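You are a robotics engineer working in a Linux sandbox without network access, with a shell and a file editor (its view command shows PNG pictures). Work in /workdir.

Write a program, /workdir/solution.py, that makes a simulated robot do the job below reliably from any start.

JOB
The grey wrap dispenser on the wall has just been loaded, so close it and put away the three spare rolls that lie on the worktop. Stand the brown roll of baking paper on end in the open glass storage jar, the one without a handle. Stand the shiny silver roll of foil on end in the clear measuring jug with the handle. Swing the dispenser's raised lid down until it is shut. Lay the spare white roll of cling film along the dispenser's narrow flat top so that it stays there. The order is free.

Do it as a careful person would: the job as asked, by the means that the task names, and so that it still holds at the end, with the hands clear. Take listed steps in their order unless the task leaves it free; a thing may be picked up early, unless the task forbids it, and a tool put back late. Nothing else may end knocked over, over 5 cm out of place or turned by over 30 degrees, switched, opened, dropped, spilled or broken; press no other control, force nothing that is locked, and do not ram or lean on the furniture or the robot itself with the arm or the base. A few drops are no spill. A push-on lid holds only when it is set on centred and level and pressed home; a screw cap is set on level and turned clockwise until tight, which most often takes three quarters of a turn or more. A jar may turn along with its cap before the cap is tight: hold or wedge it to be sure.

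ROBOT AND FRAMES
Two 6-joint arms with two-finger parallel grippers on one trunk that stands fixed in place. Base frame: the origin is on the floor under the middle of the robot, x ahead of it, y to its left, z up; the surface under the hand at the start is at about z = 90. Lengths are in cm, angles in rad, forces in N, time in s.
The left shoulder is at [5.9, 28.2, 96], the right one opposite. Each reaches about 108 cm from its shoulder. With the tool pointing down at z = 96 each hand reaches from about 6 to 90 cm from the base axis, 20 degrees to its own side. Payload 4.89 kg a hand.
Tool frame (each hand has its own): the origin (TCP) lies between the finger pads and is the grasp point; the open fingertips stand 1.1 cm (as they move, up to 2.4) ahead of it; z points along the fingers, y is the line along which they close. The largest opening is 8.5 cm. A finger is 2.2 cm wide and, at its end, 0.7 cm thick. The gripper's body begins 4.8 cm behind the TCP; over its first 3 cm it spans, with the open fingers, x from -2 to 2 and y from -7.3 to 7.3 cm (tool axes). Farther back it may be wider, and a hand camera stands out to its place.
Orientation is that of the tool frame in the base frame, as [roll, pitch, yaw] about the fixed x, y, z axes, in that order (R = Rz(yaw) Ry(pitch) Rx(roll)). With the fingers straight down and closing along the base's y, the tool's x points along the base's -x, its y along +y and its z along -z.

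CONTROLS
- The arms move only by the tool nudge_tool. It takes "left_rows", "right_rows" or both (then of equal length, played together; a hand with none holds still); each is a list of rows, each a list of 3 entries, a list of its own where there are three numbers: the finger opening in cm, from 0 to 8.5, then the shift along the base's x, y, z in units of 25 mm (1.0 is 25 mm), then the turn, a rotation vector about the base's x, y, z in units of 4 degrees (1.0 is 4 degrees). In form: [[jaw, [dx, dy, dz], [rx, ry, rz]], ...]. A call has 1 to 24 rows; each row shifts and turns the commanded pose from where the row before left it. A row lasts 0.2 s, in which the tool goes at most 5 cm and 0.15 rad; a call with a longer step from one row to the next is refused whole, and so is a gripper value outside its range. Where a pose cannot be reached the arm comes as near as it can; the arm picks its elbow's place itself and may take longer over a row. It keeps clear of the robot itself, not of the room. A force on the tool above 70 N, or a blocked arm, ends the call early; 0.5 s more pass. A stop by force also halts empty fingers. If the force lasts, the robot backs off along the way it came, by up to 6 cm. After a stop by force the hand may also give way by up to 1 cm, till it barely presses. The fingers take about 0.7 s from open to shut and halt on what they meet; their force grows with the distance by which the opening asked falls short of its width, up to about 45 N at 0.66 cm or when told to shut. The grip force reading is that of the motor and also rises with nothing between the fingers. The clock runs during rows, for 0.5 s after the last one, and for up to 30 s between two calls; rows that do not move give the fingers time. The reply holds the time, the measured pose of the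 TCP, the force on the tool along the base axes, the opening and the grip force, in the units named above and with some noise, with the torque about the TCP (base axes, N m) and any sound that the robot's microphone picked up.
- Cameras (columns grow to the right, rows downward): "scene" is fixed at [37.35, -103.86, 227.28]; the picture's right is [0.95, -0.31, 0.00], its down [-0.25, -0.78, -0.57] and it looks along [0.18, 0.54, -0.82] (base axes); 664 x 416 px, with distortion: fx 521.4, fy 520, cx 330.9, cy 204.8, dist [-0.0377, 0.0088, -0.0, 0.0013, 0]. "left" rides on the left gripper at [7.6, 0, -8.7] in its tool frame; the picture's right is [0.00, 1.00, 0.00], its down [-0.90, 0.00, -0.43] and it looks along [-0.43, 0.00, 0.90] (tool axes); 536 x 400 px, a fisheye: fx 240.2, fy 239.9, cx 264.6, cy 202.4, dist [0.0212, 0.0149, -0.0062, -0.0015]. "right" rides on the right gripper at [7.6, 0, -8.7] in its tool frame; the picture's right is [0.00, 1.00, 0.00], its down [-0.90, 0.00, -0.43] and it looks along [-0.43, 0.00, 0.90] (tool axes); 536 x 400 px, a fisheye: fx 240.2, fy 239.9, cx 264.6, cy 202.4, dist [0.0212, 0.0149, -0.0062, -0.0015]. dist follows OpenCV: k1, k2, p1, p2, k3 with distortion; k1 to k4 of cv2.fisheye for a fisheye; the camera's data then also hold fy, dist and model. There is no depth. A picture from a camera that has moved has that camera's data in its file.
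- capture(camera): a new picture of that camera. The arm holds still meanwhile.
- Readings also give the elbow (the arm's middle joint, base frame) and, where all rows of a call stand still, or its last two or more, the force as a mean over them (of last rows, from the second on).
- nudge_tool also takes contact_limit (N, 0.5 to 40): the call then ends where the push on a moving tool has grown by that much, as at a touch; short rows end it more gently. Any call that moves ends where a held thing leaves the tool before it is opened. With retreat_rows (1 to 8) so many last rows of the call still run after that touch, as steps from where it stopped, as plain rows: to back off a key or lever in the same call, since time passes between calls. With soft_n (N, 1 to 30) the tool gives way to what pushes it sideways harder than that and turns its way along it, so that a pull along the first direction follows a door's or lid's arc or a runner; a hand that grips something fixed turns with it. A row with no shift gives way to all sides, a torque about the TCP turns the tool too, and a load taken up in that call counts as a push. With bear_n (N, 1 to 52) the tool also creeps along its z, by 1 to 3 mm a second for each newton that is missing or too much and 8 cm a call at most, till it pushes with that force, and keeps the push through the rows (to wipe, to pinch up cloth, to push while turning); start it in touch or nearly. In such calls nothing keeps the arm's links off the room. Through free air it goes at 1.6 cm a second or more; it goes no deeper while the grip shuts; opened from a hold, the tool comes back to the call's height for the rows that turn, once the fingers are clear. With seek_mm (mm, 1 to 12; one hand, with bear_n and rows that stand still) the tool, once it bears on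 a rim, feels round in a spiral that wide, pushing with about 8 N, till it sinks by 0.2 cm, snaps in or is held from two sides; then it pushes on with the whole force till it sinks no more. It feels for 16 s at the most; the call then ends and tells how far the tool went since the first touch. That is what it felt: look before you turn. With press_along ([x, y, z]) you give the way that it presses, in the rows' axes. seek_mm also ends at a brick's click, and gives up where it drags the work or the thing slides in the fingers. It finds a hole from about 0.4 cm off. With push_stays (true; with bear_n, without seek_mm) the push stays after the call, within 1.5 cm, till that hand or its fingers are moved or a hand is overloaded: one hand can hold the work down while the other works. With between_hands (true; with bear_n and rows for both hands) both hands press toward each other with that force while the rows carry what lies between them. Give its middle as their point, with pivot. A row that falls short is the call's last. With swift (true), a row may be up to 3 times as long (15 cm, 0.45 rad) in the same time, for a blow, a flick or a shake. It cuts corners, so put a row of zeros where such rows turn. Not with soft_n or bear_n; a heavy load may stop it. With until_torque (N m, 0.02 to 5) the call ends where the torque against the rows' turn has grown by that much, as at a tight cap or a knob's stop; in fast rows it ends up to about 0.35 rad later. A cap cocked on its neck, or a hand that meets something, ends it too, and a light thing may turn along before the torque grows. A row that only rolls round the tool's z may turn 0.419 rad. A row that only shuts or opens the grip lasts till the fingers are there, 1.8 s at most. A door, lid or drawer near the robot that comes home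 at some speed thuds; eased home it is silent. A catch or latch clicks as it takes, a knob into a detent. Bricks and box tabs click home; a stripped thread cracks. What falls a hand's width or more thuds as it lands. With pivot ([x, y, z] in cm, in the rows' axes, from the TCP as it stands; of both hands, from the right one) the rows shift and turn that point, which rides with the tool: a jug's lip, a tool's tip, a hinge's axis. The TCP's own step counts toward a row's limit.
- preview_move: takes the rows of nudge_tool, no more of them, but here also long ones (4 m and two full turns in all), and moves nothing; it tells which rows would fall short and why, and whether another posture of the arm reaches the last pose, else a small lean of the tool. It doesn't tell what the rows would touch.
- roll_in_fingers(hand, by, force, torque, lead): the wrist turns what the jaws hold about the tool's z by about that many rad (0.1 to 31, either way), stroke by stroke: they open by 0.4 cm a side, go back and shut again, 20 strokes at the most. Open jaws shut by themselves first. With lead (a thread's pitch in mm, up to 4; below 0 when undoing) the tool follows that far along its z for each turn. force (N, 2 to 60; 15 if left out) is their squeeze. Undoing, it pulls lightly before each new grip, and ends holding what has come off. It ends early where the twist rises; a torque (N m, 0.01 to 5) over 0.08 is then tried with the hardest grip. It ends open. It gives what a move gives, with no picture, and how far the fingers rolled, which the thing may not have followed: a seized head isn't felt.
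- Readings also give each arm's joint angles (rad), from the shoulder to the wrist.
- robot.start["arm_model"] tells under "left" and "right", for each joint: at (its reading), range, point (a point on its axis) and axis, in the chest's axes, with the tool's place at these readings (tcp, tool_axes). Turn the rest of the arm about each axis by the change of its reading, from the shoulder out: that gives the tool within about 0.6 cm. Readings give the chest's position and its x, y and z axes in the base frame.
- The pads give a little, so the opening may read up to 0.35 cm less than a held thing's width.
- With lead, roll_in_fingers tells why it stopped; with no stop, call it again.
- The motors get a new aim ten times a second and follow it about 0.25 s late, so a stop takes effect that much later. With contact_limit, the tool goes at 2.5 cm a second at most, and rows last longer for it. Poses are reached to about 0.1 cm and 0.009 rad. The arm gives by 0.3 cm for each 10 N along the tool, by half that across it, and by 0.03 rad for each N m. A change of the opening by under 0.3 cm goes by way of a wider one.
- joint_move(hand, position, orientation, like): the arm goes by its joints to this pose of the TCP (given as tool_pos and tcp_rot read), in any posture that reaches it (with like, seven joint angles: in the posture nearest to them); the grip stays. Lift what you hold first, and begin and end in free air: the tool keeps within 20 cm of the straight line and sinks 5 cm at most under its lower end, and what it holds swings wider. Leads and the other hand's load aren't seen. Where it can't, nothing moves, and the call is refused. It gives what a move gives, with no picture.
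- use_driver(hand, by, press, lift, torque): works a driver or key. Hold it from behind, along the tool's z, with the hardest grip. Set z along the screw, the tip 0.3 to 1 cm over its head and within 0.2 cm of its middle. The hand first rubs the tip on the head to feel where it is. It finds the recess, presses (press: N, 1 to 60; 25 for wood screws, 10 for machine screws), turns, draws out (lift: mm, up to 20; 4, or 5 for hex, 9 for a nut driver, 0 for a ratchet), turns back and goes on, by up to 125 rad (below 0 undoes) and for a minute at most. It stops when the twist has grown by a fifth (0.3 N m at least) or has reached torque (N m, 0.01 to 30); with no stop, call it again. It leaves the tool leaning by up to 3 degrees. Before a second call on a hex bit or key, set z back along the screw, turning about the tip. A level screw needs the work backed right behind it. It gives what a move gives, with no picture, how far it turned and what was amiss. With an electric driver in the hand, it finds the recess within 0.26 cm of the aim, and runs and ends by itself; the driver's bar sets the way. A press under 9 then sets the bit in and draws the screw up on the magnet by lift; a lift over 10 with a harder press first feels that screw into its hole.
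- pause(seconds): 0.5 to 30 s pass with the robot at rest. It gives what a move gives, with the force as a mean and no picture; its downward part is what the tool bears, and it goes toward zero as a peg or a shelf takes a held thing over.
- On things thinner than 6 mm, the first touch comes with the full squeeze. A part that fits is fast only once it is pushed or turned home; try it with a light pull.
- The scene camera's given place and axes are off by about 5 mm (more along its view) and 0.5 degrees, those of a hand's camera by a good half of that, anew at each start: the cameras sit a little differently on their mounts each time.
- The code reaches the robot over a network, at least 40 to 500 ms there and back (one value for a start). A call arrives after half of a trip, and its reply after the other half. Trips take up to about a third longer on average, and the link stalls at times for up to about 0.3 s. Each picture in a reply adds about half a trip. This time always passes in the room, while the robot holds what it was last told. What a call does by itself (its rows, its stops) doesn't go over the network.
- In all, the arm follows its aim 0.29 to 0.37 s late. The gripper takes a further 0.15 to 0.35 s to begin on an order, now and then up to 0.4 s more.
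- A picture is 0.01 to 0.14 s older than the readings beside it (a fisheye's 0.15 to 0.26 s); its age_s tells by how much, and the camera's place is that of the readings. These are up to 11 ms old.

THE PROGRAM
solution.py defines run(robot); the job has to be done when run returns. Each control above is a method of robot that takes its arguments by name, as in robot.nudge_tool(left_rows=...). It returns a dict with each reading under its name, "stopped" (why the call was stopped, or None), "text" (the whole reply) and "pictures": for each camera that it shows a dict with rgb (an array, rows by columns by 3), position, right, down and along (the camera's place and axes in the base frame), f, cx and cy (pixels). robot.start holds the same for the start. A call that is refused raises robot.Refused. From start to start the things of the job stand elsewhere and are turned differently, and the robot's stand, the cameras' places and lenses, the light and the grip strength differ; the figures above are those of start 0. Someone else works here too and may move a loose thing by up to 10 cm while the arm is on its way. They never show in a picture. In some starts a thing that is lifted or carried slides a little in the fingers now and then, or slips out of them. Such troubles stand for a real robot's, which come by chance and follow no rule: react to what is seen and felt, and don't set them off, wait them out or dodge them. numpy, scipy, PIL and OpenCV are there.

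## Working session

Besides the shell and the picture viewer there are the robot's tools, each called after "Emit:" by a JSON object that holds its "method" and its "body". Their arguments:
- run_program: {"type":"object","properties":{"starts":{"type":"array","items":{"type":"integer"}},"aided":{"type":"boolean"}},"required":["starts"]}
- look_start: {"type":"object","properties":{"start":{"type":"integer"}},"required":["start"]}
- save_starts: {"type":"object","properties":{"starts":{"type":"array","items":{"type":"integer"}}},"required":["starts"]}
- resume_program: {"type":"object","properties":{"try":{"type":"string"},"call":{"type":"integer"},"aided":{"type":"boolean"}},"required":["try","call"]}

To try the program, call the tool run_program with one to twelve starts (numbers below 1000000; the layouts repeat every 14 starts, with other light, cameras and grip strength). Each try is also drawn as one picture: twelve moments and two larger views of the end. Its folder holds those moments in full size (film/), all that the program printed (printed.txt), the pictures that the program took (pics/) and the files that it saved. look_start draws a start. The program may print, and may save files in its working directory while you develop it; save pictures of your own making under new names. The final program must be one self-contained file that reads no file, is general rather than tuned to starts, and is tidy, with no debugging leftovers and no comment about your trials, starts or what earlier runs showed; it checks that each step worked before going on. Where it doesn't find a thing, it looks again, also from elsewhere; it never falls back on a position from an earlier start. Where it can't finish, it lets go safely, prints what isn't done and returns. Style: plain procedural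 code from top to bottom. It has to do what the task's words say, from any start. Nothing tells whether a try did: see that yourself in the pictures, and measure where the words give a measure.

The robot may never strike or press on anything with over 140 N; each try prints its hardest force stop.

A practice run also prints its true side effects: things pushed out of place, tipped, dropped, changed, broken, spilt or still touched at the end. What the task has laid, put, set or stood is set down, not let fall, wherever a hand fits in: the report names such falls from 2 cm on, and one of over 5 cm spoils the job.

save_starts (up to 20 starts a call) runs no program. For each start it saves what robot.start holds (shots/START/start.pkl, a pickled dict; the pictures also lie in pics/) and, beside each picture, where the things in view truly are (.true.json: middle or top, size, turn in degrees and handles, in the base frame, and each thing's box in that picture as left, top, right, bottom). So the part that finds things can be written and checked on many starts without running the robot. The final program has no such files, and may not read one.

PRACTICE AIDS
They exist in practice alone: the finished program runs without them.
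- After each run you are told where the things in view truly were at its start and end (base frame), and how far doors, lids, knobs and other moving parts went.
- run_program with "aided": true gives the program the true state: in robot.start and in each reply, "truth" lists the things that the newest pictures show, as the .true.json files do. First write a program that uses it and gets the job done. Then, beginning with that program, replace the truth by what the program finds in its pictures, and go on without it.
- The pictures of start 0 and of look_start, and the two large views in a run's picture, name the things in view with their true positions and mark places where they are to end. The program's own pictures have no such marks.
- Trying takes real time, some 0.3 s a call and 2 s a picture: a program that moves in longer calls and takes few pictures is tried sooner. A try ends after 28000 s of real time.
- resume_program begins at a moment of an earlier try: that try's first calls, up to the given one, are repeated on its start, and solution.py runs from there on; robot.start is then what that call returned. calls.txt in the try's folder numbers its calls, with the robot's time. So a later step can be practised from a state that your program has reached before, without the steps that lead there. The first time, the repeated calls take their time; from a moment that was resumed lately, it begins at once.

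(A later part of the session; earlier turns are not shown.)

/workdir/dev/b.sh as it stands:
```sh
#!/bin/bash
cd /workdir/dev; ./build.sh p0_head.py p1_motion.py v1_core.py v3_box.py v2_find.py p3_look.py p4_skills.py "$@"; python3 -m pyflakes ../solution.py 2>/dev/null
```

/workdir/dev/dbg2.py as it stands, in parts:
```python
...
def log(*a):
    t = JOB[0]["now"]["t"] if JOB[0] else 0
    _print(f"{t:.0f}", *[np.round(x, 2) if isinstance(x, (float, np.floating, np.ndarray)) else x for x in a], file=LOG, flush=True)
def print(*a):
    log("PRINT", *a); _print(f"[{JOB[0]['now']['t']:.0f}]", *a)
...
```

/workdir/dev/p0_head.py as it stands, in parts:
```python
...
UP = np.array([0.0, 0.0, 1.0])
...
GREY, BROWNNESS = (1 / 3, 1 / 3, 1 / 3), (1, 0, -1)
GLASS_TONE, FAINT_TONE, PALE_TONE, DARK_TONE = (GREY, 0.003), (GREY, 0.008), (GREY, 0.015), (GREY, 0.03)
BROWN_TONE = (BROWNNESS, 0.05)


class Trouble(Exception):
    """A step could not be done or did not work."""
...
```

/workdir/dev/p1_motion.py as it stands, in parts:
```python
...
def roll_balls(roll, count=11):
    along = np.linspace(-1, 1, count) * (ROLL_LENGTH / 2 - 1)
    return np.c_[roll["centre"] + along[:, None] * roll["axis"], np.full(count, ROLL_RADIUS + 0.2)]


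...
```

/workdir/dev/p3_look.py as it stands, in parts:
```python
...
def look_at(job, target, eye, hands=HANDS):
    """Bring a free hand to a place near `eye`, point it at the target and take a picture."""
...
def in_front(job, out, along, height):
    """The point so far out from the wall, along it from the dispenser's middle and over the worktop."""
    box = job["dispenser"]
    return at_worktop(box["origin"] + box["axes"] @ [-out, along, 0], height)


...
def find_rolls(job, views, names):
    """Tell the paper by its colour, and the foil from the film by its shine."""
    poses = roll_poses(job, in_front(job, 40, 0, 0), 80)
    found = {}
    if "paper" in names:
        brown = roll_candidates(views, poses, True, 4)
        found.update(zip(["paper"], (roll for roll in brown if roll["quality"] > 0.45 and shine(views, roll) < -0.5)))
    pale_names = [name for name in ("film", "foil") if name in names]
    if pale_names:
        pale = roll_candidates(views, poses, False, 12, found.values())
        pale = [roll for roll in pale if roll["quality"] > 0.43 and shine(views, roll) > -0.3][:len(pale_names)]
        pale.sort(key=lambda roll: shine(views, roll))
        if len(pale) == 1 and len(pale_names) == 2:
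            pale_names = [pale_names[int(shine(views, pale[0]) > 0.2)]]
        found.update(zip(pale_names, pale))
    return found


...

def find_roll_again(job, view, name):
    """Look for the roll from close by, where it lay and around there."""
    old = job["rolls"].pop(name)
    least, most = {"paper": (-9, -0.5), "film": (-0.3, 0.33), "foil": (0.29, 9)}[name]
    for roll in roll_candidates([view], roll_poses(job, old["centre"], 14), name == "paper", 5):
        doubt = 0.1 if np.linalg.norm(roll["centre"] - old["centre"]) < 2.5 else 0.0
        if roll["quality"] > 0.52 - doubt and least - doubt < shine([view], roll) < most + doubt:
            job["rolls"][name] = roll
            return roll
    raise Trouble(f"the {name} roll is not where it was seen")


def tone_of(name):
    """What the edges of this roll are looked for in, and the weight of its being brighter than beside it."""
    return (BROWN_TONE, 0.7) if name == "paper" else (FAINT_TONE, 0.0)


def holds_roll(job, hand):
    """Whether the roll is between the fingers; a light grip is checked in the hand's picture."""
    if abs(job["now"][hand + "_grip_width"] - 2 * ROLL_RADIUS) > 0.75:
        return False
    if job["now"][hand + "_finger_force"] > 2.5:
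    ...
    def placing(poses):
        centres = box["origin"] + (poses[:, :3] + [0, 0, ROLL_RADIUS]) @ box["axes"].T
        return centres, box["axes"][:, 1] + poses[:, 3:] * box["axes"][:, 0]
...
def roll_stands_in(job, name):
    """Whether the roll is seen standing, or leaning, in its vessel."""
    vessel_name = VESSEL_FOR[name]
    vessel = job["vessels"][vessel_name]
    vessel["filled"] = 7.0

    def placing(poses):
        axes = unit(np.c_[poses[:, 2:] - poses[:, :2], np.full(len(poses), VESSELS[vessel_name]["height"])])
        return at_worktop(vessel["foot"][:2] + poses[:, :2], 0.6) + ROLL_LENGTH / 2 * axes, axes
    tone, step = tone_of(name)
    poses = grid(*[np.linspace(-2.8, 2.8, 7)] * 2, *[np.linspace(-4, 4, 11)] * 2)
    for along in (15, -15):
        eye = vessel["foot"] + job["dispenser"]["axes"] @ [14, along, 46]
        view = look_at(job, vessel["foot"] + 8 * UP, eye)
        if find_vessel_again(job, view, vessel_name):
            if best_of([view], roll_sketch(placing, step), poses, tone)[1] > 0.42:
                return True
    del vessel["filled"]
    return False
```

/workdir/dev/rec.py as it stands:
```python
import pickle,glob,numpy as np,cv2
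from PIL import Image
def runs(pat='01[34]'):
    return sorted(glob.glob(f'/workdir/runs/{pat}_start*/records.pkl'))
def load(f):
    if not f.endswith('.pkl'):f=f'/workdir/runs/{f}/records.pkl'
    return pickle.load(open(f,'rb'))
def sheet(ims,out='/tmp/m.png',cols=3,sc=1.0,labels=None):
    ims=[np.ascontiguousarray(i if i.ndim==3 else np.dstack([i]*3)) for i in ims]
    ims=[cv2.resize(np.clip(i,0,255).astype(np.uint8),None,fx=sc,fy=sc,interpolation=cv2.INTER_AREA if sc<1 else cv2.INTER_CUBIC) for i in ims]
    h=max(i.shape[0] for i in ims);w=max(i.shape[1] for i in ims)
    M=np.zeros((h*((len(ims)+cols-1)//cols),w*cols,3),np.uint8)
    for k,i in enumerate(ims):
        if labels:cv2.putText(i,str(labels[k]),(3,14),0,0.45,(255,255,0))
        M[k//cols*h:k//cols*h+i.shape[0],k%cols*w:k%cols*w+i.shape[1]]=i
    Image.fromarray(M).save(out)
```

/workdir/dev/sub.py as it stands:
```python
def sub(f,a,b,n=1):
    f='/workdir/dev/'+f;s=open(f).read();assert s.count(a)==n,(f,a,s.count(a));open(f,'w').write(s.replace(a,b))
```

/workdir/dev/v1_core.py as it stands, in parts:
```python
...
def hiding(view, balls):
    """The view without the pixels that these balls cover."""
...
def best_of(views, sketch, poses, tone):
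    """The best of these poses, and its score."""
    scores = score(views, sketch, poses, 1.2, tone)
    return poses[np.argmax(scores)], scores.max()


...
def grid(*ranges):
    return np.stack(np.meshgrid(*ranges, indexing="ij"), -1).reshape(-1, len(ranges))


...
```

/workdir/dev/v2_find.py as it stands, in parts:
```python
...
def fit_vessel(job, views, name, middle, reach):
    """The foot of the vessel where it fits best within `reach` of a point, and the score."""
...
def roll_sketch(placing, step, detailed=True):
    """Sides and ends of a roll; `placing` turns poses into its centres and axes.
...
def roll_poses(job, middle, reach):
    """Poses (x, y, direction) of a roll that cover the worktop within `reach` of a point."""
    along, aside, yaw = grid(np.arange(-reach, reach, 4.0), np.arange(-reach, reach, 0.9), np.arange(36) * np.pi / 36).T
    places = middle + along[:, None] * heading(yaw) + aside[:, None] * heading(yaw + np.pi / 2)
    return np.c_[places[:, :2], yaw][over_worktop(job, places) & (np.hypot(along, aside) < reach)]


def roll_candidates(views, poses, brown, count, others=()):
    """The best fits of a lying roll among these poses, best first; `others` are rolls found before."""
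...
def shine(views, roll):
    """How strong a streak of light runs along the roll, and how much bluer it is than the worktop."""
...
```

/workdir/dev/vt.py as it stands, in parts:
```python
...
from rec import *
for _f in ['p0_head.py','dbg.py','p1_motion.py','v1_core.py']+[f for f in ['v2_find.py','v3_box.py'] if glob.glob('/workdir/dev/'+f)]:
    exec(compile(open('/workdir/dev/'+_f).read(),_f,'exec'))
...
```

Emit:
{"method": "run_program", "body": {"starts": [0,8], "aided": true}}

```text
start 0: the program ran to its end; ended at 966 s after 427 calls; force stops 0; side effects: none; picture: runs/015_start0/film.png
truly, at the start (base frame, cm): new baking paper roll middle [41.0, -27.0, 91.7], turned -176.0 degrees; glass storage jar middle [34.4, -8.7, 98.2], turned -93.0 degrees; new kitchen foil roll middle [45.0, -48.0, 91.7], turned -178.0 degrees; measuring jug middle [38.4, -58.7, 97.2], turned 7.0 degrees; dispenser lid middle [83.2, -34.3, 130.3], turned to 101.7 degrees (shut 0.0, open 102.0); new cling film roll middle [61.0, -37.0, 91.7], turned 0.0 degrees; dispenser top top [91.9, -34.3, 132.0], turned -90.0 degrees; lid middle [59.0, 15.0, 95.9], turned -84.0 degrees; food box middle [59.0, 15.0, 93.0], turned -84.0 degrees; sponge middle [62.0, 41.0, 91.6]; lunch box catch middle [70.3, 18.3, 94.4], turned to 0.0 degrees (shut 0.0, open 90.0); lunch box lid middle [77.7, 18.0, 96.7], turned to -0.0 degrees (shut 0.0, open 105.0); lunch box middle [78.0, 18.0, 92.1], turned -92.0 degrees; washing-up liquid middle [85.0, 43.0, 101.2], turned -85.0 degrees; bread roll middle [59.0, -3.0, 92.3]
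truly, at the end (base frame, cm): new baking paper roll middle [34.8, -9.5, 105.3], turned 150.0 degrees; glass storage jar middle [34.4, -8.7, 98.2], turned -93.0 degrees; new kitchen foil roll middle [37.8, -59.2, 105.2], turned -166.0 degrees; measuring jug middle [38.4, -58.7, 97.2], turned 7.0 degrees; dispenser lid middle [89.1, -34.3, 122.2], turned to -0.0 degrees (shut 0.0, open 102.0); new cling film roll middle [92.7, -33.4, 133.7], turned 0.0 degrees; dispenser top top [91.9, -34.3, 132.0], turned -90.0 degrees
truly, parts that move: dispenser lid turns from 0 (shut) to 102 (open) degrees: 101.7 at the start, 0 to 101.7 on the way, -0 at the end; lunch box catch turns from 0 (shut) to 90 (open) degrees: 0 at the start, 0 to 0 on the way, 0 at the end; lunch box lid turns from 0 (shut) to 105 (open) degrees: -0 at the start, -0 to -0 on the way, -0 at the end; foil flap turns from 0 (shut) to 60 (open) degrees: -0 at the start, -0 to -0 on the way, -0 at the end; film clip's sprung half turns from -6 (shut) to 28 (open) degrees: -2.4 at the start, -2.4 to -2.4 on the way, -2.4 at the end; film clip's sprung half turns from -6 (shut) to 28 (open) degrees: -2.4 at the start, -2.4 to -2.4 on the way, -2.4 at the end; film clip's sprung half turns from -6 (shut) to 28 (open) degrees: -2.4 at the start, -2.4 to -2.4 on the way, -2.4 at the end
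[280] the foil roll is nowhere to be seen
[362] the foil roll is nowhere to be seen
[447] the foil roll is nowhere to be seen
[528] the foil roll is nowhere to be seen
[690] the paper roll is nowhere to be seen
[773] the paper roll is nowhere to be seen
[856] the paper roll is nowhere to be seen
[938] the paper roll is nowhere to be seen
[966] Not done: standing the foil in the jug
[966] Not done: standing the baking paper in the jar
finished 965.5 cpu 250

start 8: the program ran to its end; ended at 277 s after 128 calls; force stops 0; side effects: none; picture: runs/015_start8/film.png
truly, at the start (base frame, cm): new baking paper roll middle [41.0, 43.0, 91.7], turned -176.0 degrees; glass storage jar middle [43.9, 53.0, 98.2], turned 175.0 degrees; new kitchen foil roll middle [45.0, 22.0, 91.7], turned -178.0 degrees; measuring jug middle [36.7, 5.0, 97.2], turned 149.0 degrees; dispenser lid middle [83.2, 35.8, 130.3], turned to 101.7 degrees (shut 0.0, open 102.0); new cling film roll middle [61.0, 33.0, 91.7], turned 0.0 degrees; dispenser top top [91.9, 35.8, 132.0], turned -90.0 degrees; mug middle [68.5, -32.0, 94.7], turned 10.0 degrees; tomato middle [63.0, -16.0, 93.1], turned -90.0 degrees; side plate middle [62.0, -17.0, 91.0], turned -70.0 degrees; kitchen scale middle [61.0, -48.0, 90.9], turned -93.0 degrees; kitchen scale tare button middle [52.1, -53.0, 91.9], slid to -0.0 (shut 0.0, open 0.2)
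truly, at the end (base frame, cm): new baking paper roll middle [43.7, 53.2, 105.3], turned 104.0 degrees; glass storage jar middle [43.9, 53.0, 98.2], turned 175.0 degrees; new kitchen foil roll middle [38.4, 4.3, 105.2], turned -165.0 degrees; measuring jug middle [36.7, 5.0, 97.2], turned 149.0 degrees; dispenser lid middle [89.1, 35.8, 122.2], turned to -0.0 degrees (shut 0.0, open 102.0); new cling film roll middle [92.7, 36.2, 133.7], turned 0.0 degrees; dispenser top top [91.9, 35.8, 132.0], turned -90.0 degrees
truly, parts that move: dispenser lid turns from 0 (shut) to 102 (open) degrees: 101.7 at the start, 0 to 101.7 on the way, -0 at the end; kitchen scale tare button slides from 0 (shut) to 2 (open) mm: -0 at the start, -0 to -0 on the way, -0 at the end; foil flap turns from 0 (shut) to 60 (open) degrees: -0 at the start, -0 to -0 on the way, -0 at the end; film clip's sprung half turns from -6 (shut) to 28 (open) degrees: -2.4 at the start, -2.4 to -2.4 on the way, -2.4 at the end; film clip's sprung half turns from -6 (shut) to 28 (open) degrees: -2.4 at the start, -2.4 to -2.4 on the way, -2.4 at the end; film clip's sprung half turns from -6 (shut) to 28 (open) degrees: -2.4 at the start, -2.4 to -2.4 on the way, -2.4 at the end; top right kitchen unit drawer slides from 0 (shut) to 575 (open) mm: 0 at the start, 0 to 0 on the way, 0 at the end; second right kitchen unit drawer slides from 0 (shut) to 575 (open) mm: 0 at the start, 0 to 0 on the way, 0 at the end
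finished 276.6 cpu 33
```

```bash
cd /workdir/runs && awk '$1<215' 015_start0/log.txt | cut -c1-170; grep -A12 "roll_stands_in" 015_start0/log.txt | grep -E "vessel|best" | tail -12; echo; awk '$1>195' 015_start8/log.txt | cut -c1-170; grep -E "box|lid" 015_start8/log.txt
```

```text
5 PIC 0 left look_at/find_dispenser
12 PIC 1 right look_at/find_dispenser
14 PIC 2 scene find_dispenser/attempt
14 far box [ 0.58  0.45 -0.95 -0.29] 0.77
14 box [ 0.58  0.45 -0.95 -0.29]
22 PIC 3 right look_at/look_at_dispenser
27 PIC 4 right look_at/look_at_dispenser
27 close box [-0.53  0.48 -0.17 -0.02] 0.76
27 box [-0.53  0.48 -0.17 -0.02]
35 PIC 5 left look_at/survey
42 PIC 6 right look_at/survey
47 PIC 7 right look_at/survey
50 PIC 8 right look_at/survey
50   vessel jug 85 [-0.33  0.32] 0.61
50   best handle_sketch [0.1] 0.37
50   handle 6.0 7.0
50   vessel jar 85 [-0.17  0.51] 0.56
50   rolls | paper 0.5 q0.71 s-1.13
50   rolls | film 0.5 q0.59 s0.12 | foil 0.5 q0.59 s0.19 | paper 4.7 q0.42 s0.65
82     right [ 84.6 -33.8 119.6] w 0.0 F 35.5 [0.4, 0.2, 0.1]  heard: click
86     right [ 86.2 -33.7 119.5] w 0.0 F 35.2 [0.5, 0.0, 0.5] stopped in row 14 (right hand): the force on the tool changed by as much as 
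86 box [-0.01  0.48 -0.17 -0.02]
92 PIC 9 right look_at/look_at_dispenser
92   best lid_sketch [0.1] 0.55
92 DONE? lid True
92 pick right 90.0 0.0
97 PIC 10 right pick_roll/lay_film
97   rolls | film 0.7 q0.68 s0.14
101 PIC 11 right pick_roll/lay_film
101   rolls | foil 0.3 q0.65 s0.35 | film 0.6 q0.62 s0.15
113     right [ 60.6 -36.8 113.7] w 3.36 F 34.3 [0.1, 0.2, -0.6]  
113   placing (-1, 0, 0.7)
117     right [ 80.3 -33.8 136.9] w 3.36 F 34.2 [-0.2, -0.1, -0.6]  
119     right [ 89.4 -33.8 137. ] w 3.36 F 34.3 [0.5, -0.2, -1.0]  
124     right [ 92.1 -33.8 136.1] w 3.36 F 33.9 [-0.7, -1.1, -0.6] stopped in row 23 (right hand): the force on the tool changed by as much as 
125     right [ 91.9 -33.9 136.1] w 3.36 F 34.5 [-0.4, 1.2, -1.3]  
128     right [ 91.8 -33.8 135.3] w 3.36 F 34.6 [-0.7, 0.0, 0.9] stopped in row 8 (right hand): the force on the tool changed by as much as  
129     right [ 91.8 -33.8 135.6] w 3.36 F 34.0 [-0.5, 0.9, -1.3]  
148 PIC 12 right look_at/look_at_dispenser
148   best roll_sketch [-2.6  1.  -0.   0. ] 0.6
148 DONE? film True
148 pick right 42.0 2.0
154 PIC 13 right pick_roll/stand_roll
154   rolls | foil 0.4 q0.67 s0.38
154   vessel jug 1.5 [-0.19  0.11] 0.53
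154   vessel jug 13 [-0.19  0.11] 0.53
154   handle 6.0 7.0
158 PIC 14 right pick_roll/stand_roll
158   rolls | foil 0.6 q0.65 s0.42
158   vessel jug 1.5 [-0.2   0.05] 0.56
158   vessel jug 13 [-0.2   0.05] 0.56
158   handle 6.0 7.0
169     right [ 46.7 -47.8 113.9] w 3.49 F 11.8 [0.2, -0.5, -2.6]  
169   placing 3.4
175     right [ 52.4 -65.3 125.5] w 3.49 F 11.9 [-0.5, 0.7, -0.9]  
176     right [ 52.8 -68.  125. ] w 3.49 F 11.5 [-0.2, 1.1, -0.6]  
177 PIC 15 right look_into/stand_roll
177   slant 43.72
177   vessel jug 1.5 [ 1.08 -0.26] 0.56
177   vessel jug 13 [ 1.08 -0.26] 0.56
177   handle 6.0 7.0
177   placing 3.4
180     right [ 39.3 -58.9 124.8] w 3.49 F 11.8 [0.8, 0.2, -1.4]  
181 PIC 16 right lower_into/stand_roll
181   slant 43.15
183     right [ 39.3 -58.9 124.8] w 3.49 F 12.3 [-0.5, 0.0, -1.8]  
189 PIC 17 right lower_into/stand_roll
189   vessel jug 1.5 [ 0.9  -0.26] 0.47
199     right [ 39.2 -58.9 106.8] w 3.49 F 11.7 [-0.1, -0.2, 0.6] stopped in row 15 (right hand): the force on the tool changed by as much as 
819   vessel jar 85 [-0.18  0.41] 0.42
871   vessel jar 1.5 [-0.05  0.03] 0.29
871   vessel jar 13 [-5.54 -7.23] 0.31
878   vessel jar 1.5 [-0.47  0.62] 0.3
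878   vessel jar 13 [-0.48  0.62] 0.3
902   vessel jug 85 [-0.28  0.31] 0.51
902   best handle_sketch [0.16] 0.36
902   vessel jar 85 [-0.2   0.28] 0.42
954   vessel jar 1.5 [-0.06 -0.02] 0.28
954   vessel jar 13 [-5.49 -7.21] 0.31
963   vessel jar 1.5 [-0.44  0.58] 0.28
963   vessel jar 13 [-0.47  0.62] 0.28

202 PIC 18 left look_at/roll_stands_in
202   vessel jug 1.5 [0.05 0.31] 0.46
202   vessel jug 13 [0.06 0.32] 0.46
202   handle 150.0 149.0
202   best roll_sketch [0.93 2.8  0.8  1.6 ] 0.36
209 PIC 19 right look_at/roll_stands_in
209   vessel jug 1.5 [ 0.5  -0.01] 0.45
209   vessel jug 13 [0.49 0.01] 0.45
209   handle 150.0 149.0
209   best roll_sketch [ 0.93 -0.93  0.8  -0.8 ] 0.44
209 DONE? foil True
209 pick left 78.0 4.5
219 PIC 20 left pick_roll/stand_roll
219   rolls | paper 0.1 q0.69 s-1.14
219   vessel jar 1.5 [ 0.12 -0.26] 0.48
219   vessel jar 13 [ 0.1  -0.26] 0.48
222 PIC 21 left pick_roll/stand_roll
222   rolls | paper 0.6 q0.75 s-1.14
222   vessel jar 1.5 [ 0.11 -0.16] 0.45
222   vessel jar 13 [ 0.11 -0.16] 0.45
232     left [ 37.   43.  113.9] w 3.62 F 17.3 [0.3, 0.5, -1.4]  
232   placing 1.83
235     left [ 34.9  36.7 129. ] w 3.62 F 17.4 [-0.4, 0.7, -1.9]  
236 PIC 22 left look_into/stand_roll
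236   slant 78.0
236   vessel jar 1.5 [-0.25  0.18] 0.5
236   vessel jar 13 [-0.25  0.2 ] 0.5
236   placing 1.83
239     left [ 44.1  52.1 129.2] w 3.62 F 17.6 [1.0, -0.2, -1.7]  
240 PIC 23 left lower_into/stand_roll
240   slant 78.0
242     left [ 44.1  52.1 129.2] w 3.62 F 17.2 [-0.2, 0.3, -1.0]  
249 PIC 24 left lower_into/stand_roll
249   vessel jar 1.5 [-0.48  0.5 ] 0.43
259     left [ 44.   52.1 109.2] w 3.58 F 17.6 [-0.4, 0.7, 0.8] stopped in row 17 (left hand): the force on the tool changed by as much as  
274 PIC 25 left look_at/roll_stands_in
274   vessel jar 1.5 [0.01 0.29] 0.39
274   vessel jar 13 [-0.01  0.3 ] 0.39
274   best roll_sketch [0. 0. 0. 0.] 0.42
274 DONE? paper True
14 far box [ 0.84  0.06 -0.64  2.06] 0.74
14 box [ 0.84  0.06 -0.64  2.06]
29 close box [ 0.39  0.2  -0.24  0.  ] 0.76
29 box [ 0.39  0.2  -0.24  0.  ]
80 box [-0.02  0.2  -0.24  0.  ]
85   best lid_sketch [0.03] 0.59
85 DONE? lid True
```

```bash
cd /workdir/dev && sed -i "s/'dbg.py','p1_motion.py'/'dbg.py','p1_motion.py'/" vt.py && awk '$1>200 && $1<235 || $1>600 && $1<650' ../runs/015_start0/log.txt | cut -c1-150 | tail -32; cat > /tmp/a.py <<'E'
exec(open('/workdir/dev/vt.py').read())
ims=[]
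for s in('015_start0','015_start8'):
    R=load(s);I=[i for i,r in enumerate(R) if 'stands_in' in r['by']]
    I=I[:2]+I[-2:] if len(I)>4 else I
    ims+=[R[i]['pic']['rgb'] for i in I]
ims.append(R[3]['pic']['rgb'])
sheet(ims,cols=4,sc=.92)
E
python3 /tmp/a.py
```

```text
216 PIC 18 right look_at/roll_stands_in
216   vessel jug 1.5 [-0.23  0.49] 0.4
216   vessel jug 13 [-0.2   0.47] 0.4
216   handle 6.0 7.0
216   best roll_sketch [0.93 0.   0.8  0.  ] 0.33
220 PIC 19 right look_at/roll_stands_in
220   vessel jug 1.5 [-0.37  0.34] 0.44
220   vessel jug 13 [-0.37  0.34] 0.44
220   handle 6.0 7.0
220   best roll_sketch [ 1.87 -0.93  1.6  -0.8 ] 0.31
220 DONE? foil False
227 PIC 20 left look_at/survey
234 PIC 21 right look_at/survey
605     right [ 35.8 -10.1 109. ] w 3.59 F 26.3 [-0.1, -0.5, 0.6] stopped in row 18 (right hand): the force on the tool changed by as much as 
624 PIC 69 left look_at/roll_stands_in
624   vessel jar 1.5 [ 0.04 -0.04] 0.29
624   vessel jar 13 [-5.67 -6.32] 0.3
632 PIC 70 right look_at/roll_stands_in
632   vessel jar 1.5 [-0.29  0.23] 0.29
632   vessel jar 13 [-0.24  0.22] 0.29
632 DONE? paper False
639 PIC 71 left look_at/survey
646 PIC 72 right look_at/survey
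```

View /tmp/m.png

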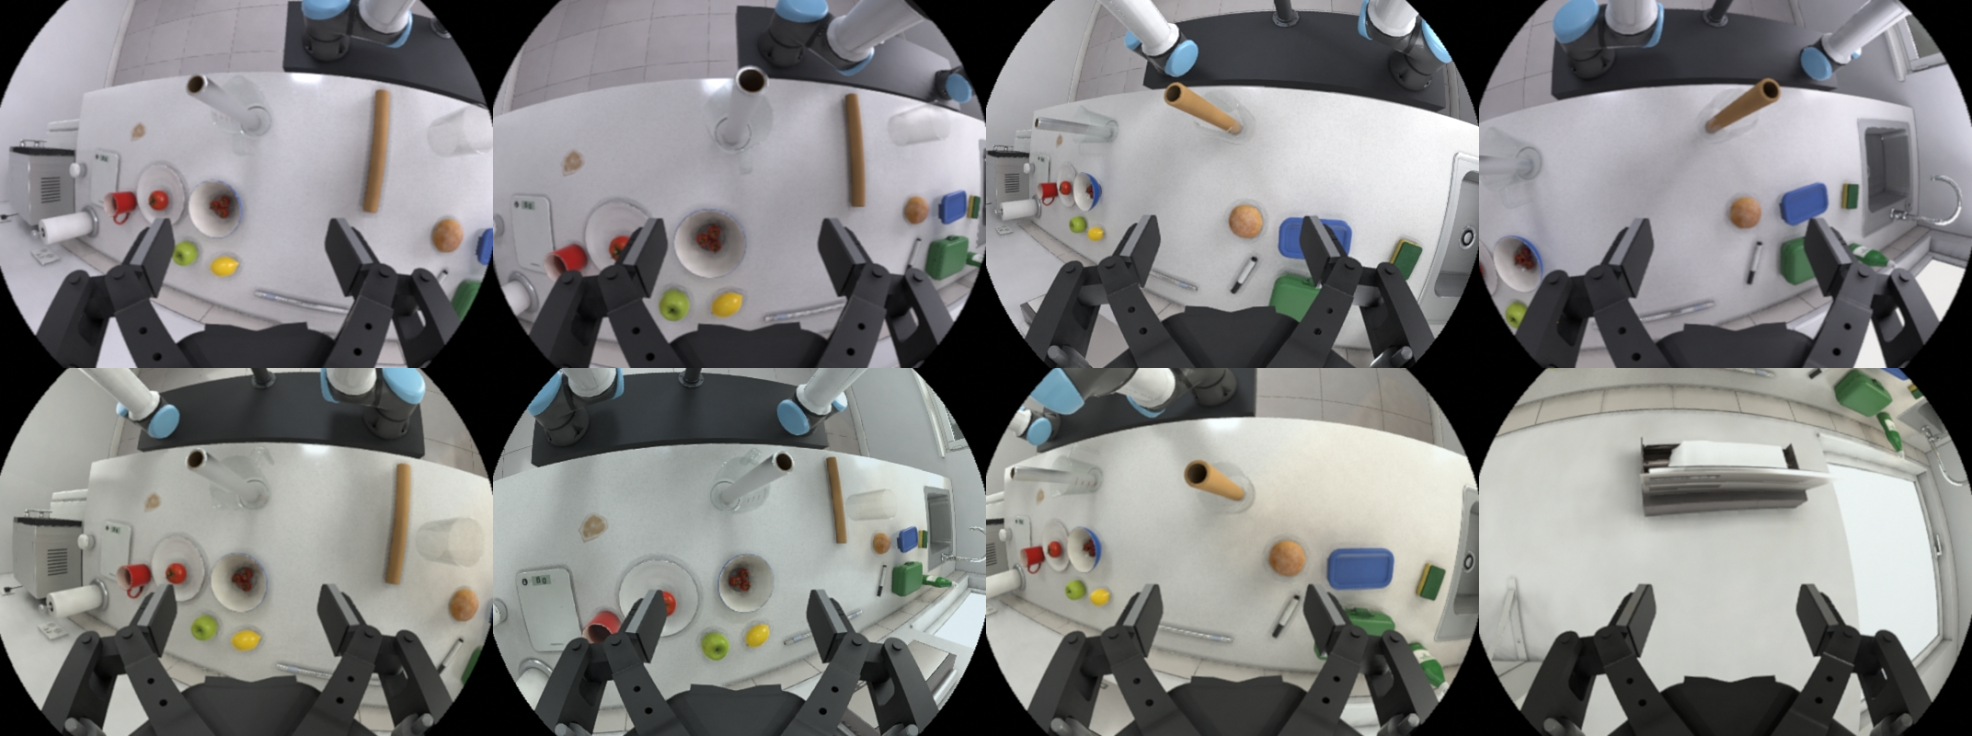

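```bash
cd /workdir/dev && python3 - <<'E'
s=open('p3_look.py').read()
a=s.index('def find_roll_again');b=s.index('def tone_of')
s=s[:a]+'''def find_roll_again(job, view, name):
    """Look for the roll from close by, where it lay and around there."""
    rolls = job["rolls"]
    old = rolls.pop(name)
    brown = name == "paper"
    fits = []
    for roll in roll_candidates([view], roll_poses(job, old["centre"], 14), brown, 6, rolls.values()):
        roll["shine"] = shine([view], roll)
        quality = roll["quality"] + 0.1 * (np.linalg.norm(roll["centre"] - old["centre"]) < 2.5)
        if quality > 0.52 and brown == (roll["shine"] < BROWN_SHINE):
            fits.append((quality, roll))
    if not fits:
        raise Trouble(f"the {name} roll is not where it was seen")
    rolls[name] = max(fits, key=lambda fit: fit[0])[1]
    if name == "film" and "foil" in rolls and rolls[name]["shine"] > max(0.27, rolls["foil"].get("shine", 0)):
        rolls["film"], rolls["foil"] = rolls["foil"], rolls["film"]
        raise Trouble("from close by this roll shines like the foil")
    return rolls[name]


'''+s[b:]
s=s.replace('shine(views, roll) < -0.5','shine(views, roll) < BROWN_SHINE').replace('shine(views, roll) > -0.3','shine(views, roll) > BROWN_SHINE')
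a=s.index('    tone, step = tone_of(name)\n    poses = grid(*[')
s=s[:a]+'''    tone, step = tone_of(name)
    poses = grid(*[np.linspace(-2.8, 2.8, 7)] * 2, *[np.linspace(-4, 4, 11)] * 2)
    toward_middle = np.sign((in_front(job, 0, 0, 0) - vessel["foot"]) @ job["dispenser"]["axes"][:, 1])
    for inward, along in ((10, 28), (30, 8), (10, -28)):
        eye = vessel["foot"] + job["dispenser"]["axes"] @ [inward, toward_middle * along, 33]
        view = look_at(job, vessel["foot"] + 9 * UP, eye)
        pose, quality = best_of([view], roll_sketch(placing, step), poses, tone)
        centres, axes = placing(pose[None])
        view = hiding(view, roll_balls({"centre": centres[0], "axis": axes[0]}, 30))
        if quality > 0.36 and fit_vessel(job, [view], vessel_name, vessel["foot"], 1.5)[1] > 0.25:
            return True
    del vessel["filled"]
    return False
'''
open('p3_look.py','w').write(s)
import sys;sys.path.insert(0,'/workdir/dev')
from sub import sub
sub('p0_head.py','BROWN_TONE = (BROWNNESS, 0.05)\n','BROWN_TONE = (BROWNNESS, 0.05)\nBROWN_SHINE = -0.4\n')
E
./b.sh dbg2.py; cat > lg.py <<'E'
import sys,re,glob
for d in sorted(glob.glob(f'/workdir/runs/{sys.argv[1]}_start*')):
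    print('==',d.split('/')[-1])
    out=[]
    for l in open(d+'/log.txt'):
        l=re.sub(r'\s+',' ',l.strip())
        if re.search(sys.argv[2] if len(sys.argv)>2 else 'PRINT',l):out.append(l[:150])
    print(*out,sep='\n' if len(sys.argv)<4 else ' ; ')
E
```

```text
1401 ../solution.py
```

Emit:
{"method": "run_program", "body": {"starts": [1,2,4,6,7,9,10,13], "aided": true}}

```text
start 1: the program ran to its end; ended at 265 s after 123 calls; force stops 0; side effects: none; picture: runs/016_start1/film.png
truly, at the start (base frame, cm): new baking paper roll middle [46.0, -22.0, 91.7], turned -176.0 degrees; glass storage jar middle [36.1, -6.2, 98.2], turned 148.0 degrees; new kitchen foil roll middle [50.0, -43.0, 91.7], turned -178.0 degrees; measuring jug middle [36.1, -72.7, 97.2], turned 95.0 degrees; dispenser lid middle [88.2, -29.3, 130.3], turned to 101.7 degrees (shut 0.0, open 102.0); new cling film roll middle [66.0, -32.0, 91.7], turned 0.0 degrees; dispenser top top [96.9, -29.3, 132.0], turned -90.0 degrees; lid middle [64.0, 20.0, 95.9], turned -84.0 degrees; food box middle [64.0, 20.0, 93.0], turned -84.0 degrees; lunch box catch middle [75.3, 23.3, 94.4], turned to 0.0 degrees (shut 0.0, open 90.0); sponge middle [67.0, 46.0, 91.6]; lunch box lid middle [82.7, 23.0, 96.7], turned to -0.0 degrees (shut 0.0, open 105.0); bread roll middle [64.0, 2.0, 92.3]
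truly, at the end (base frame, cm): new baking paper roll middle [36.3, -6.3, 105.3], turned 150.0 degrees; glass storage jar middle [36.1, -6.2, 98.2], turned 148.0 degrees; new kitchen foil roll middle [36.1, -74.4, 105.2], turned 164.0 degrees; measuring jug middle [36.1, -72.7, 97.2], turned 95.0 degrees; dispenser lid middle [94.1, -29.3, 122.2], turned to -0.0 degrees (shut 0.0, open 102.0); new cling film roll middle [97.8, -29.4, 133.7], turned -180.0 degrees; dispenser top top [96.9, -29.3, 132.0], turned -90.0 degrees
truly, parts that move: dispenser lid turns from 0 (shut) to 102 (open) degrees: 101.7 at the start, 0 to 101.7 on the way, -0 at the end; lunch box catch turns from 0 (shut) to 90 (open) degrees: 0 at the start, 0 to 0 on the way, 0 at the end; lunch box lid turns from 0 (shut) to 105 (open) degrees: -0 at the start, -0 to -0 on the way, -0 at the end; foil flap turns from 0 (shut) to 60 (open) degrees: -0 at the start, -0 to -0 on the way, -0 at the end; film clip's sprung half turns from -6 (shut) to 28 (open) degrees: -2.4 at the start, -2.4 to -2.4 on the way, -2.4 at the end; film clip's sprung half turns from -6 (shut) to 28 (open) degrees: -2.4 at the start, -2.4 to -2.4 on the way, -2.4 at the end; film clip's sprung half turns from -6 (shut) to 28 (open) degrees: -2.4 at the start, -2.4 to -2.4 on the way, -2.4 at the end
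finished 264.5 cpu 33

start 2: the program ran to its end; ended at 274 s after 123 calls; force stops 0; side effects: none; picture: runs/016_start2/film.png
truly, at the start (base frame, cm): new baking paper roll middle [41.0, 23.0, 91.7], turned -176.0 degrees; glass storage jar middle [40.0, 50.1, 98.2], turned -74.0 degrees; new kitchen foil roll middle [45.0, 2.0, 91.7], turned -178.0 degrees; measuring jug middle [29.5, -14.4, 97.2], turned 64.0 degrees; dispenser lid middle [83.2, 15.8, 130.3], turned to 101.7 degrees (shut 0.0, open 102.0); new cling film roll middle [61.0, 13.0, 91.7], turned 0.0 degrees; dispenser top top [91.9, 15.8, 132.0], turned -90.0 degrees; tomato middle [63.0, -36.0, 93.1], turned -90.0 degrees; cereal bowl middle [61.0, -15.0, 93.4], turned -90.0 degrees; cherry tomato middle [61.0, -16.8, 92.2], turned -90.0 degrees; cherry tomato middle [59.4, -14.1, 92.2], turned -10.0 degrees; side plate middle [62.0, -37.0, 91.0], turned -70.0 degrees; cherry tomato middle [62.6, -14.1, 92.2], turned -50.0 degrees; apple middle [77.5, -25.0, 93.3], turned -90.0 degrees; mug middle [68.5, -52.0, 94.7], turned 10.0 degrees; lemon middle [78.0, -12.0, 92.8], turned -65.0 degrees
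truly, at the end (base frame, cm): new baking paper roll middle [40.3, 50.2, 105.3], turned 165.0 degrees; glass storage jar middle [40.0, 50.1, 98.2], turned -74.0 degrees; new kitchen foil roll middle [29.0, -15.9, 105.2], turned -165.0 degrees; measuring jug middle [29.5, -14.4, 97.2], turned 64.0 degrees; dispenser lid middle [89.1, 15.8, 122.2], turned to -0.0 degrees (shut 0.0, open 102.0); new cling film roll middle [93.3, 15.6, 133.8], turned 0.0 degrees; dispenser top top [91.9, 15.8, 132.0], turned -90.0 degrees
truly, parts that move: dispenser lid turns from 0 (shut) to 102 (open) degrees: 101.7 at the start, 0 to 101.7 on the way, -0 at the end; foil flap turns from 0 (shut) to 60 (open) degrees: -0 at the start, -0 to -0 on the way, -0 at the end; film clip's sprung half turns from -6 (shut) to 28 (open) degrees: -2.4 at the start, -2.4 to -2.4 on the way, -2.4 at the end; film clip's sprung half turns from -6 (shut) to 28 (open) degrees: -2.4 at the start, -2.4 to -2.4 on the way, -2.4 at the end; film clip's sprung half turns from -6 (shut) to 28 (open) degrees: -2.4 at the start, -2.4 to -2.4 on the way, -2.4 at the end; lunch box catch turns from 0 (shut) to 90 (open) degrees: 0 at the start, 0 to 0 on the way, 0 at the end; lunch box lid turns from 0 (shut) to 105 (open) degrees: -0 at the start, -0 to -0 on the way, -0 at the end
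finished 273.6 cpu 33

start 4: the program ran to its end; ended at 301 s after 123 calls; force stops 0; side effects: none; picture: runs/016_start4/film.png
truly, at the start (base frame, cm): new baking paper roll middle [41.0, 43.0, 91.7], turned -176.0 degrees; glass storage jar middle [30.6, 55.4, 98.2], turned -52.0 degrees; new kitchen foil roll middle [45.0, 22.0, 91.7], turned -178.0 degrees; measuring jug middle [37.1, -10.0, 97.2], turned -161.0 degrees; dispenser lid middle [83.2, 35.8, 130.3], turned to 101.7 degrees (shut 0.0, open 102.0); new cling film roll middle [61.0, 33.0, 91.7], turned 0.0 degrees; dispenser top top [91.9, 35.8, 132.0], turned -90.0 degrees; mug middle [68.5, -32.0, 94.7], turned 10.0 degrees; tomato middle [63.0, -16.0, 93.1], turned -90.0 degrees; side plate middle [62.0, -17.0, 91.0], turned -70.0 degrees; kitchen scale middle [61.0, -48.0, 90.9], turned -93.0 degrees; kitchen scale tare button middle [52.1, -53.0, 91.9], slid to -0.0 (shut 0.0, open 0.2)
truly, at the end (base frame, cm): new baking paper roll middle [30.9, 55.7, 105.3], turned -179.0 degrees; glass storage jar middle [30.6, 55.4, 98.2], turned -52.0 degrees; new kitchen foil roll middle [38.2, -9.5, 105.2], turned -58.0 degrees; measuring jug middle [37.1, -10.0, 97.2], turned -161.0 degrees; dispenser lid middle [89.1, 35.8, 122.2], turned to -0.0 degrees (shut 0.0, open 102.0); new cling film roll middle [93.3, 35.2, 133.8], turned 0.0 degrees; dispenser top top [91.9, 35.8, 132.0], turned -90.0 degrees
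truly, parts that move: dispenser lid turns from 0 (shut) to 102 (open) degrees: 101.7 at the start, 0 to 101.7 on the way, -0 at the end; kitchen scale tare button slides from 0 (shut) to 2 (open) mm: -0 at the start, -0 to -0 on the way, -0 at the end; foil flap turns from 0 (shut) to 60 (open) degrees: -0 at the start, -0 to -0 on the way, -0 at the end; film clip's sprung half turns from -6 (shut) to 28 (open) degrees: -2.4 at the start, -2.4 to -2.4 on the way, -2.4 at the end; film clip's sprung half turns from -6 (shut) to 28 (open) degrees: -2.4 at the start, -2.4 to -2.4 on the way, -2.4 at the end; film clip's sprung half turns from -6 (shut) to 28 (open) degrees: -2.4 at the start, -2.4 to -2.4 on the way, -2.4 at the end
finished 301.3 cpu 34

start 6: the program ran to its end; ended at 263 s after 123 calls; force stops 0; side effects: none; picture: runs/016_start6/film.png
truly, at the start (base frame, cm): new baking paper roll middle [41.0, 28.0, 91.7], turned -176.0 degrees; glass storage jar middle [42.1, 46.5, 98.2], turned -154.0 degrees; new kitchen foil roll middle [45.0, 7.0, 91.7], turned -178.0 degrees; measuring jug middle [42.6, -2.4, 97.2], turned 1.0 degrees; dispenser lid middle [83.2, 20.8, 130.3], turned to 101.7 degrees (shut 0.0, open 102.0); new cling film roll middle [61.0, 18.0, 91.7], turned 0.0 degrees; dispenser top top [91.9, 20.8, 132.0], turned -90.0 degrees; tomato middle [63.0, -31.0, 93.1], turned -90.0 degrees; side plate middle [62.0, -32.0, 91.0], turned -70.0 degrees; cherry tomato middle [61.0, -11.8, 92.2], turned -90.0 degrees; cereal bowl middle [61.0, -10.0, 93.4], turned -90.0 degrees; cherry tomato middle [59.4, -9.1, 92.2], turned -10.0 degrees; cherry tomato middle [62.6, -9.1, 92.2], turned -50.0 degrees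; mug middle [68.5, -47.0, 94.7], turned 10.0 degrees; apple middle [77.5, -20.0, 93.3], turned -90.0 degrees
truly, at the end (base frame, cm): new baking paper roll middle [42.3, 46.1, 105.3], turned 148.0 degrees; glass storage jar middle [42.1, 46.5, 98.2], turned -154.0 degrees; new kitchen foil roll middle [41.4, -2.7, 105.2], turned -168.0 degrees; measuring jug middle [42.6, -2.4, 97.2], turned 1.0 degrees; dispenser lid middle [89.1, 20.8, 122.2], turned to -0.0 degrees (shut 0.0, open 102.0); new cling film roll middle [92.8, 20.9, 133.7], turned -180.0 degrees; dispenser top top [91.9, 20.8, 132.0], turned -90.0 degrees
truly, parts that move: dispenser lid turns from 0 (shut) to 102 (open) degrees: 101.7 at the start, -0 to 101.7 on the way, -0 at the end; foil flap turns from 0 (shut) to 60 (open) degrees: -0 at the start, -0 to -0 on the way, -0 at the end; film clip's sprung half turns from -6 (shut) to 28 (open) degrees: -2.4 at the start, -2.4 to -2.4 on the way, -2.4 at the end; film clip's sprung half turns from -6 (shut) to 28 (open) degrees: -2.4 at the start, -2.4 to -2.4 on the way, -2.4 at the end; top right kitchen unit drawer slides from 0 (shut) to 575 (open) mm: 0 at the start, 0 to 0 on the way, 0 at the end; film clip's sprung half turns from -6 (shut) to 28 (open) degrees: -2.4 at the start, -2.4 to -2.4 on the way, -2.4 at the end; second right kitchen unit drawer slides from 0 (shut) to 575 (open) mm: 0 at the start, 0 to 0 on the way, 0 at the end; lunch box catch turns from 0 (shut) to 90 (open) degrees: 0 at the start, 0 to 0 on the way, 0 at the end
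finished 262.9 cpu 35

start 7: the program ran to its end; ended at 300 s after 125 calls; force stops 0; side effects: none; picture: runs/016_start7/film.png
truly, at the start (base frame, cm): new baking paper roll middle [51.0, 3.0, 91.7], turned -176.0 degrees; glass storage jar middle [37.4, 14.8, 98.2], turned -22.0 degrees; new kitchen foil roll middle [55.0, -18.0, 91.7], turned -178.0 degrees; measuring jug middle [45.7, -40.4, 97.2], turned -151.0 degrees; dispenser lid middle [93.2, -4.3, 130.3], turned to 101.7 degrees (shut 0.0, open 102.0); new cling film roll middle [71.0, -7.0, 91.7], turned 0.0 degrees; dispenser top top [101.9, -4.3, 132.0], turned -90.0 degrees
truly, at the end (base frame, cm): new baking paper roll middle [37.9, 14.9, 105.3], turned 99.0 degrees; glass storage jar middle [37.4, 14.8, 98.2], turned -22.0 degrees; new kitchen foil roll middle [47.4, -40.4, 105.2], turned -150.0 degrees; measuring jug middle [45.7, -40.4, 97.2], turned -151.0 degrees; dispenser lid middle [99.1, -4.3, 122.2], turned to -0.0 degrees (shut 0.0, open 102.0); new cling film roll middle [103.0, -6.7, 133.7], turned 0.0 degrees; dispenser top top [101.9, -4.3, 132.0], turned -90.0 degrees
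truly, parts that move: dispenser lid turns from 0 (shut) to 102 (open) degrees: 101.7 at the start, 0 to 101.7 on the way, -0 at the end; foil flap turns from 0 (shut) to 60 (open) degrees: -0 at the start, -0 to -0 on the way, -0 at the end; film clip's sprung half turns from -6 (shut) to 28 (open) degrees: -2.4 at the start, -2.4 to -2.4 on the way, -2.4 at the end; top right kitchen unit drawer slides from 0 (shut) to 575 (open) mm: 0 at the start, 0 to 0 on the way, 0 at the end; film clip's sprung half turns from -6 (shut) to 28 (open) degrees: -2.4 at the start, -2.4 to -2.4 on the way, -2.4 at the end; film clip's sprung half turns from -6 (shut) to 28 (open) degrees: -2.4 at the start, -2.4 to -2.4 on the way, -2.4 at the end
finished 299.9 cpu 32

start 9: the program ran to its end; ended at 278 s after 122 calls; force stops 0; side effects: none; picture: runs/016_start9/film.png
truly, at the start (base frame, cm): new baking paper roll middle [46.0, 48.0, 91.7], turned -176.0 degrees; glass storage jar middle [49.7, 69.7, 98.2], turned -45.0 degrees; new kitchen foil roll middle [50.0, 27.0, 91.7], turned -178.0 degrees; measuring jug middle [40.6, 12.2, 97.2], turned -108.0 degrees; dispenser lid middle [88.2, 40.8, 130.3], turned to 101.7 degrees (shut 0.0, open 102.0); new cling film roll middle [66.0, 38.0, 91.7], turned 0.0 degrees; dispenser top top [96.9, 40.8, 132.0], turned -90.0 degrees; mug middle [73.5, -27.0, 94.7], turned 10.0 degrees; kitchen scale tare button middle [57.1, -48.0, 91.9], slid to -0.0 (shut 0.0, open 0.2); kitchen scale middle [66.0, -43.0, 90.9], turned -93.0 degrees; tomato middle [68.0, -11.0, 93.1], turned -90.0 degrees; side plate middle [67.0, -12.0, 91.0], turned -70.0 degrees
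truly, at the end (base frame, cm): new baking paper roll middle [50.4, 69.7, 105.3], turned 151.0 degrees; glass storage jar middle [49.7, 69.7, 98.2], turned -45.0 degrees; new kitchen foil roll middle [41.3, 14.7, 105.2], turned -150.0 degrees; measuring jug middle [40.6, 12.2, 97.2], turned -108.0 degrees; dispenser lid middle [94.1, 40.8, 122.2], turned to -0.0 degrees (shut 0.0, open 102.0); new cling film roll middle [98.3, 38.7, 133.8], turned 0.0 degrees; dispenser top top [96.9, 40.8, 132.0], turned -90.0 degrees
truly, parts that move: dispenser lid turns from 0 (shut) to 102 (open) degrees: 101.7 at the start, 0 to 101.7 on the way, -0 at the end; kitchen scale tare button slides from 0 (shut) to 2 (open) mm: -0 at the start, -0 to -0 on the way, -0 at the end; foil flap turns from 0 (shut) to 60 (open) degrees: -0 at the start, -0 to -0 on the way, -0 at the end; film clip's sprung half turns from -6 (shut) to 28 (open) degrees: -2.4 at the start, -2.4 to -2.4 on the way, -2.4 at the end; film clip's sprung half turns from -6 (shut) to 28 (open) degrees: -2.4 at the start, -2.4 to -2.4 on the way, -2.4 at the end; film clip's sprung half turns from -6 (shut) to 28 (open) degrees: -2.4 at the start, -2.4 to -2.4 on the way, -2.4 at the end; top right kitchen unit drawer slides from 0 (shut) to 575 (open) mm: 0 at the start, 0 to 0 on the way, 0 at the end; second right kitchen unit drawer slides from 0 (shut) to 575 (open) mm: 0 at the start, 0 to 0 on the way, 0 at the end
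finished 277.5 cpu 35

start 10: the program ran to its end; ended at 259 s after 120 calls; force stops 0; side effects: none; picture: runs/016_start10/film.png
truly, at the start (base frame, cm): new baking paper roll middle [41.0, 59.4, 91.7], turned -131.0 degrees; glass storage jar middle [17.5, 85.6, 98.2], turned 134.0 degrees; new kitchen foil roll middle [58.7, 47.4, 91.7], turned -133.0 degrees; measuring jug middle [66.5, 19.4, 97.2], turned -24.0 degrees; dispenser lid middle [76.0, 84.1, 130.3], turned to 101.7 degrees (shut 0.0, open 102.0); new cling film roll middle [62.2, 66.5, 91.7], turned 45.0 degrees; dispenser top top [82.1, 90.3, 132.0], turned -45.0 degrees
truly, at the end (base frame, cm): new baking paper roll middle [17.4, 85.9, 105.3], turned -165.0 degrees; glass storage jar middle [17.5, 85.6, 98.2], turned 134.0 degrees; new kitchen foil roll middle [64.8, 20.1, 105.2], turned -118.0 degrees; measuring jug middle [66.5, 19.4, 97.2], turned -24.0 degrees; dispenser lid middle [80.2, 88.3, 122.2], turned to -0.0 degrees (shut 0.0, open 102.0); new cling film roll middle [82.6, 91.1, 133.7], turned -145.0 degrees; dispenser top top [82.1, 90.3, 132.0], turned -45.0 degrees
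truly, parts that move: dispenser lid turns from 0 (shut) to 102 (open) degrees: 101.7 at the start, 0 to 101.7 on the way, -0 at the end; foil flap turns from 0 (shut) to 60 (open) degrees: -0 at the start, -0 to -0 on the way, -0 at the end; film clip's sprung half turns from -6 (shut) to 28 (open) degrees: -2.4 at the start, -2.4 to -2.4 on the way, -2.4 at the end; top right kitchen unit drawer slides from 0 (shut) to 575 (open) mm: 0 at the start, 0 to 0 on the way, 0 at the end; second right kitchen unit drawer slides from 0 (shut) to 575 (open) mm: 0 at the start, 0 to 0 on the way, 0 at the end; lunch box catch turns from 0 (shut) to 90 (open) degrees: 0 at the start, 0 to 0 on the way, 0 at the end; lunch box lid turns from 0 (shut) to 105 (open) degrees: -0 at the start, -0 to -0 on the way, -0 at the end; top left kitchen unit drawer slides from 0 (shut) to 575 (open) mm: 0 at the start, 0 to 0 on the way, 0 at the end
finished 258.9 cpu 33

start 13: the program ran to its end; ended at 298 s after 121 calls; force stops 0; side effects: none; picture: runs/016_start13/film.png
truly, at the start (base frame, cm): new baking paper roll middle [51.0, -27.0, 91.7], turned -176.0 degrees; glass storage jar middle [51.6, 9.9, 98.2], turned -128.0 degrees; new kitchen foil roll middle [55.0, -48.0, 91.7], turned -178.0 degrees; measuring jug middle [47.1, -79.6, 97.2], turned 143.0 degrees; dispenser lid middle [93.2, -34.3, 130.3], turned to 101.7 degrees (shut 0.0, open 102.0); new cling film roll middle [71.0, -37.0, 91.7], turned 0.0 degrees; dispenser top top [101.9, -34.3, 132.0], turned -90.0 degrees; lid middle [69.0, 15.0, 95.9], turned -84.0 degrees; food box middle [69.0, 15.0, 93.0], turned -84.0 degrees; sponge middle [72.0, 41.0, 91.6]; lunch box catch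 middle [80.3, 18.3, 94.4], turned to 0.0 degrees (shut 0.0, open 90.0)
truly, at the end (base frame, cm): new baking paper roll middle [51.8, 10.0, 105.3], turned 32.0 degrees; glass storage jar middle [51.6, 9.9, 98.2], turned -128.0 degrees; new kitchen foil roll middle [48.2, -80.7, 105.2], turned -164.0 degrees; measuring jug middle [47.1, -79.6, 97.2], turned 143.0 degrees; dispenser lid middle [99.1, -34.3, 122.2], turned to -0.0 degrees (shut 0.0, open 102.0); new cling film roll middle [102.7, -33.8, 133.7], turned -2.0 degrees; dispenser top top [101.9, -34.3, 132.0], turned -90.0 degrees
truly, parts that move: dispenser lid turns from 0 (shut) to 102 (open) degrees: 101.7 at the start, 0 to 101.7 on the way, -0 at the end; lunch box catch turns from 0 (shut) to 90 (open) degrees: 0 at the start, 0 to 0 on the way, 0 at the end; foil flap turns from 0 (shut) to 60 (open) degrees: -0 at the start, -0 to -0 on the way, -0 at the end; film clip's sprung half turns from -6 (shut) to 28 (open) degrees: -2.4 at the start, -2.4 to -2.4 on the way, -2.4 at the end; film clip's sprung half turns from -6 (shut) to 28 (open) degrees: -2.4 at the start, -2.4 to -2.4 on the way, -2.4 at the end; film clip's sprung half turns from -6 (shut) to 28 (open) degrees: -2.4 at the start, -2.4 to -2.4 on the way, -2.4 at the end; top right kitchen unit drawer slides from 0 (shut) to 575 (open) mm: 0 at the start, 0 to 0 on the way, 0 at the end; second right kitchen unit drawer slides from 0 (shut) to 575 (open) mm: 0 at the start, 0 to 0 on the way, 0 at the end
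finished 297.4 cpu 30
```

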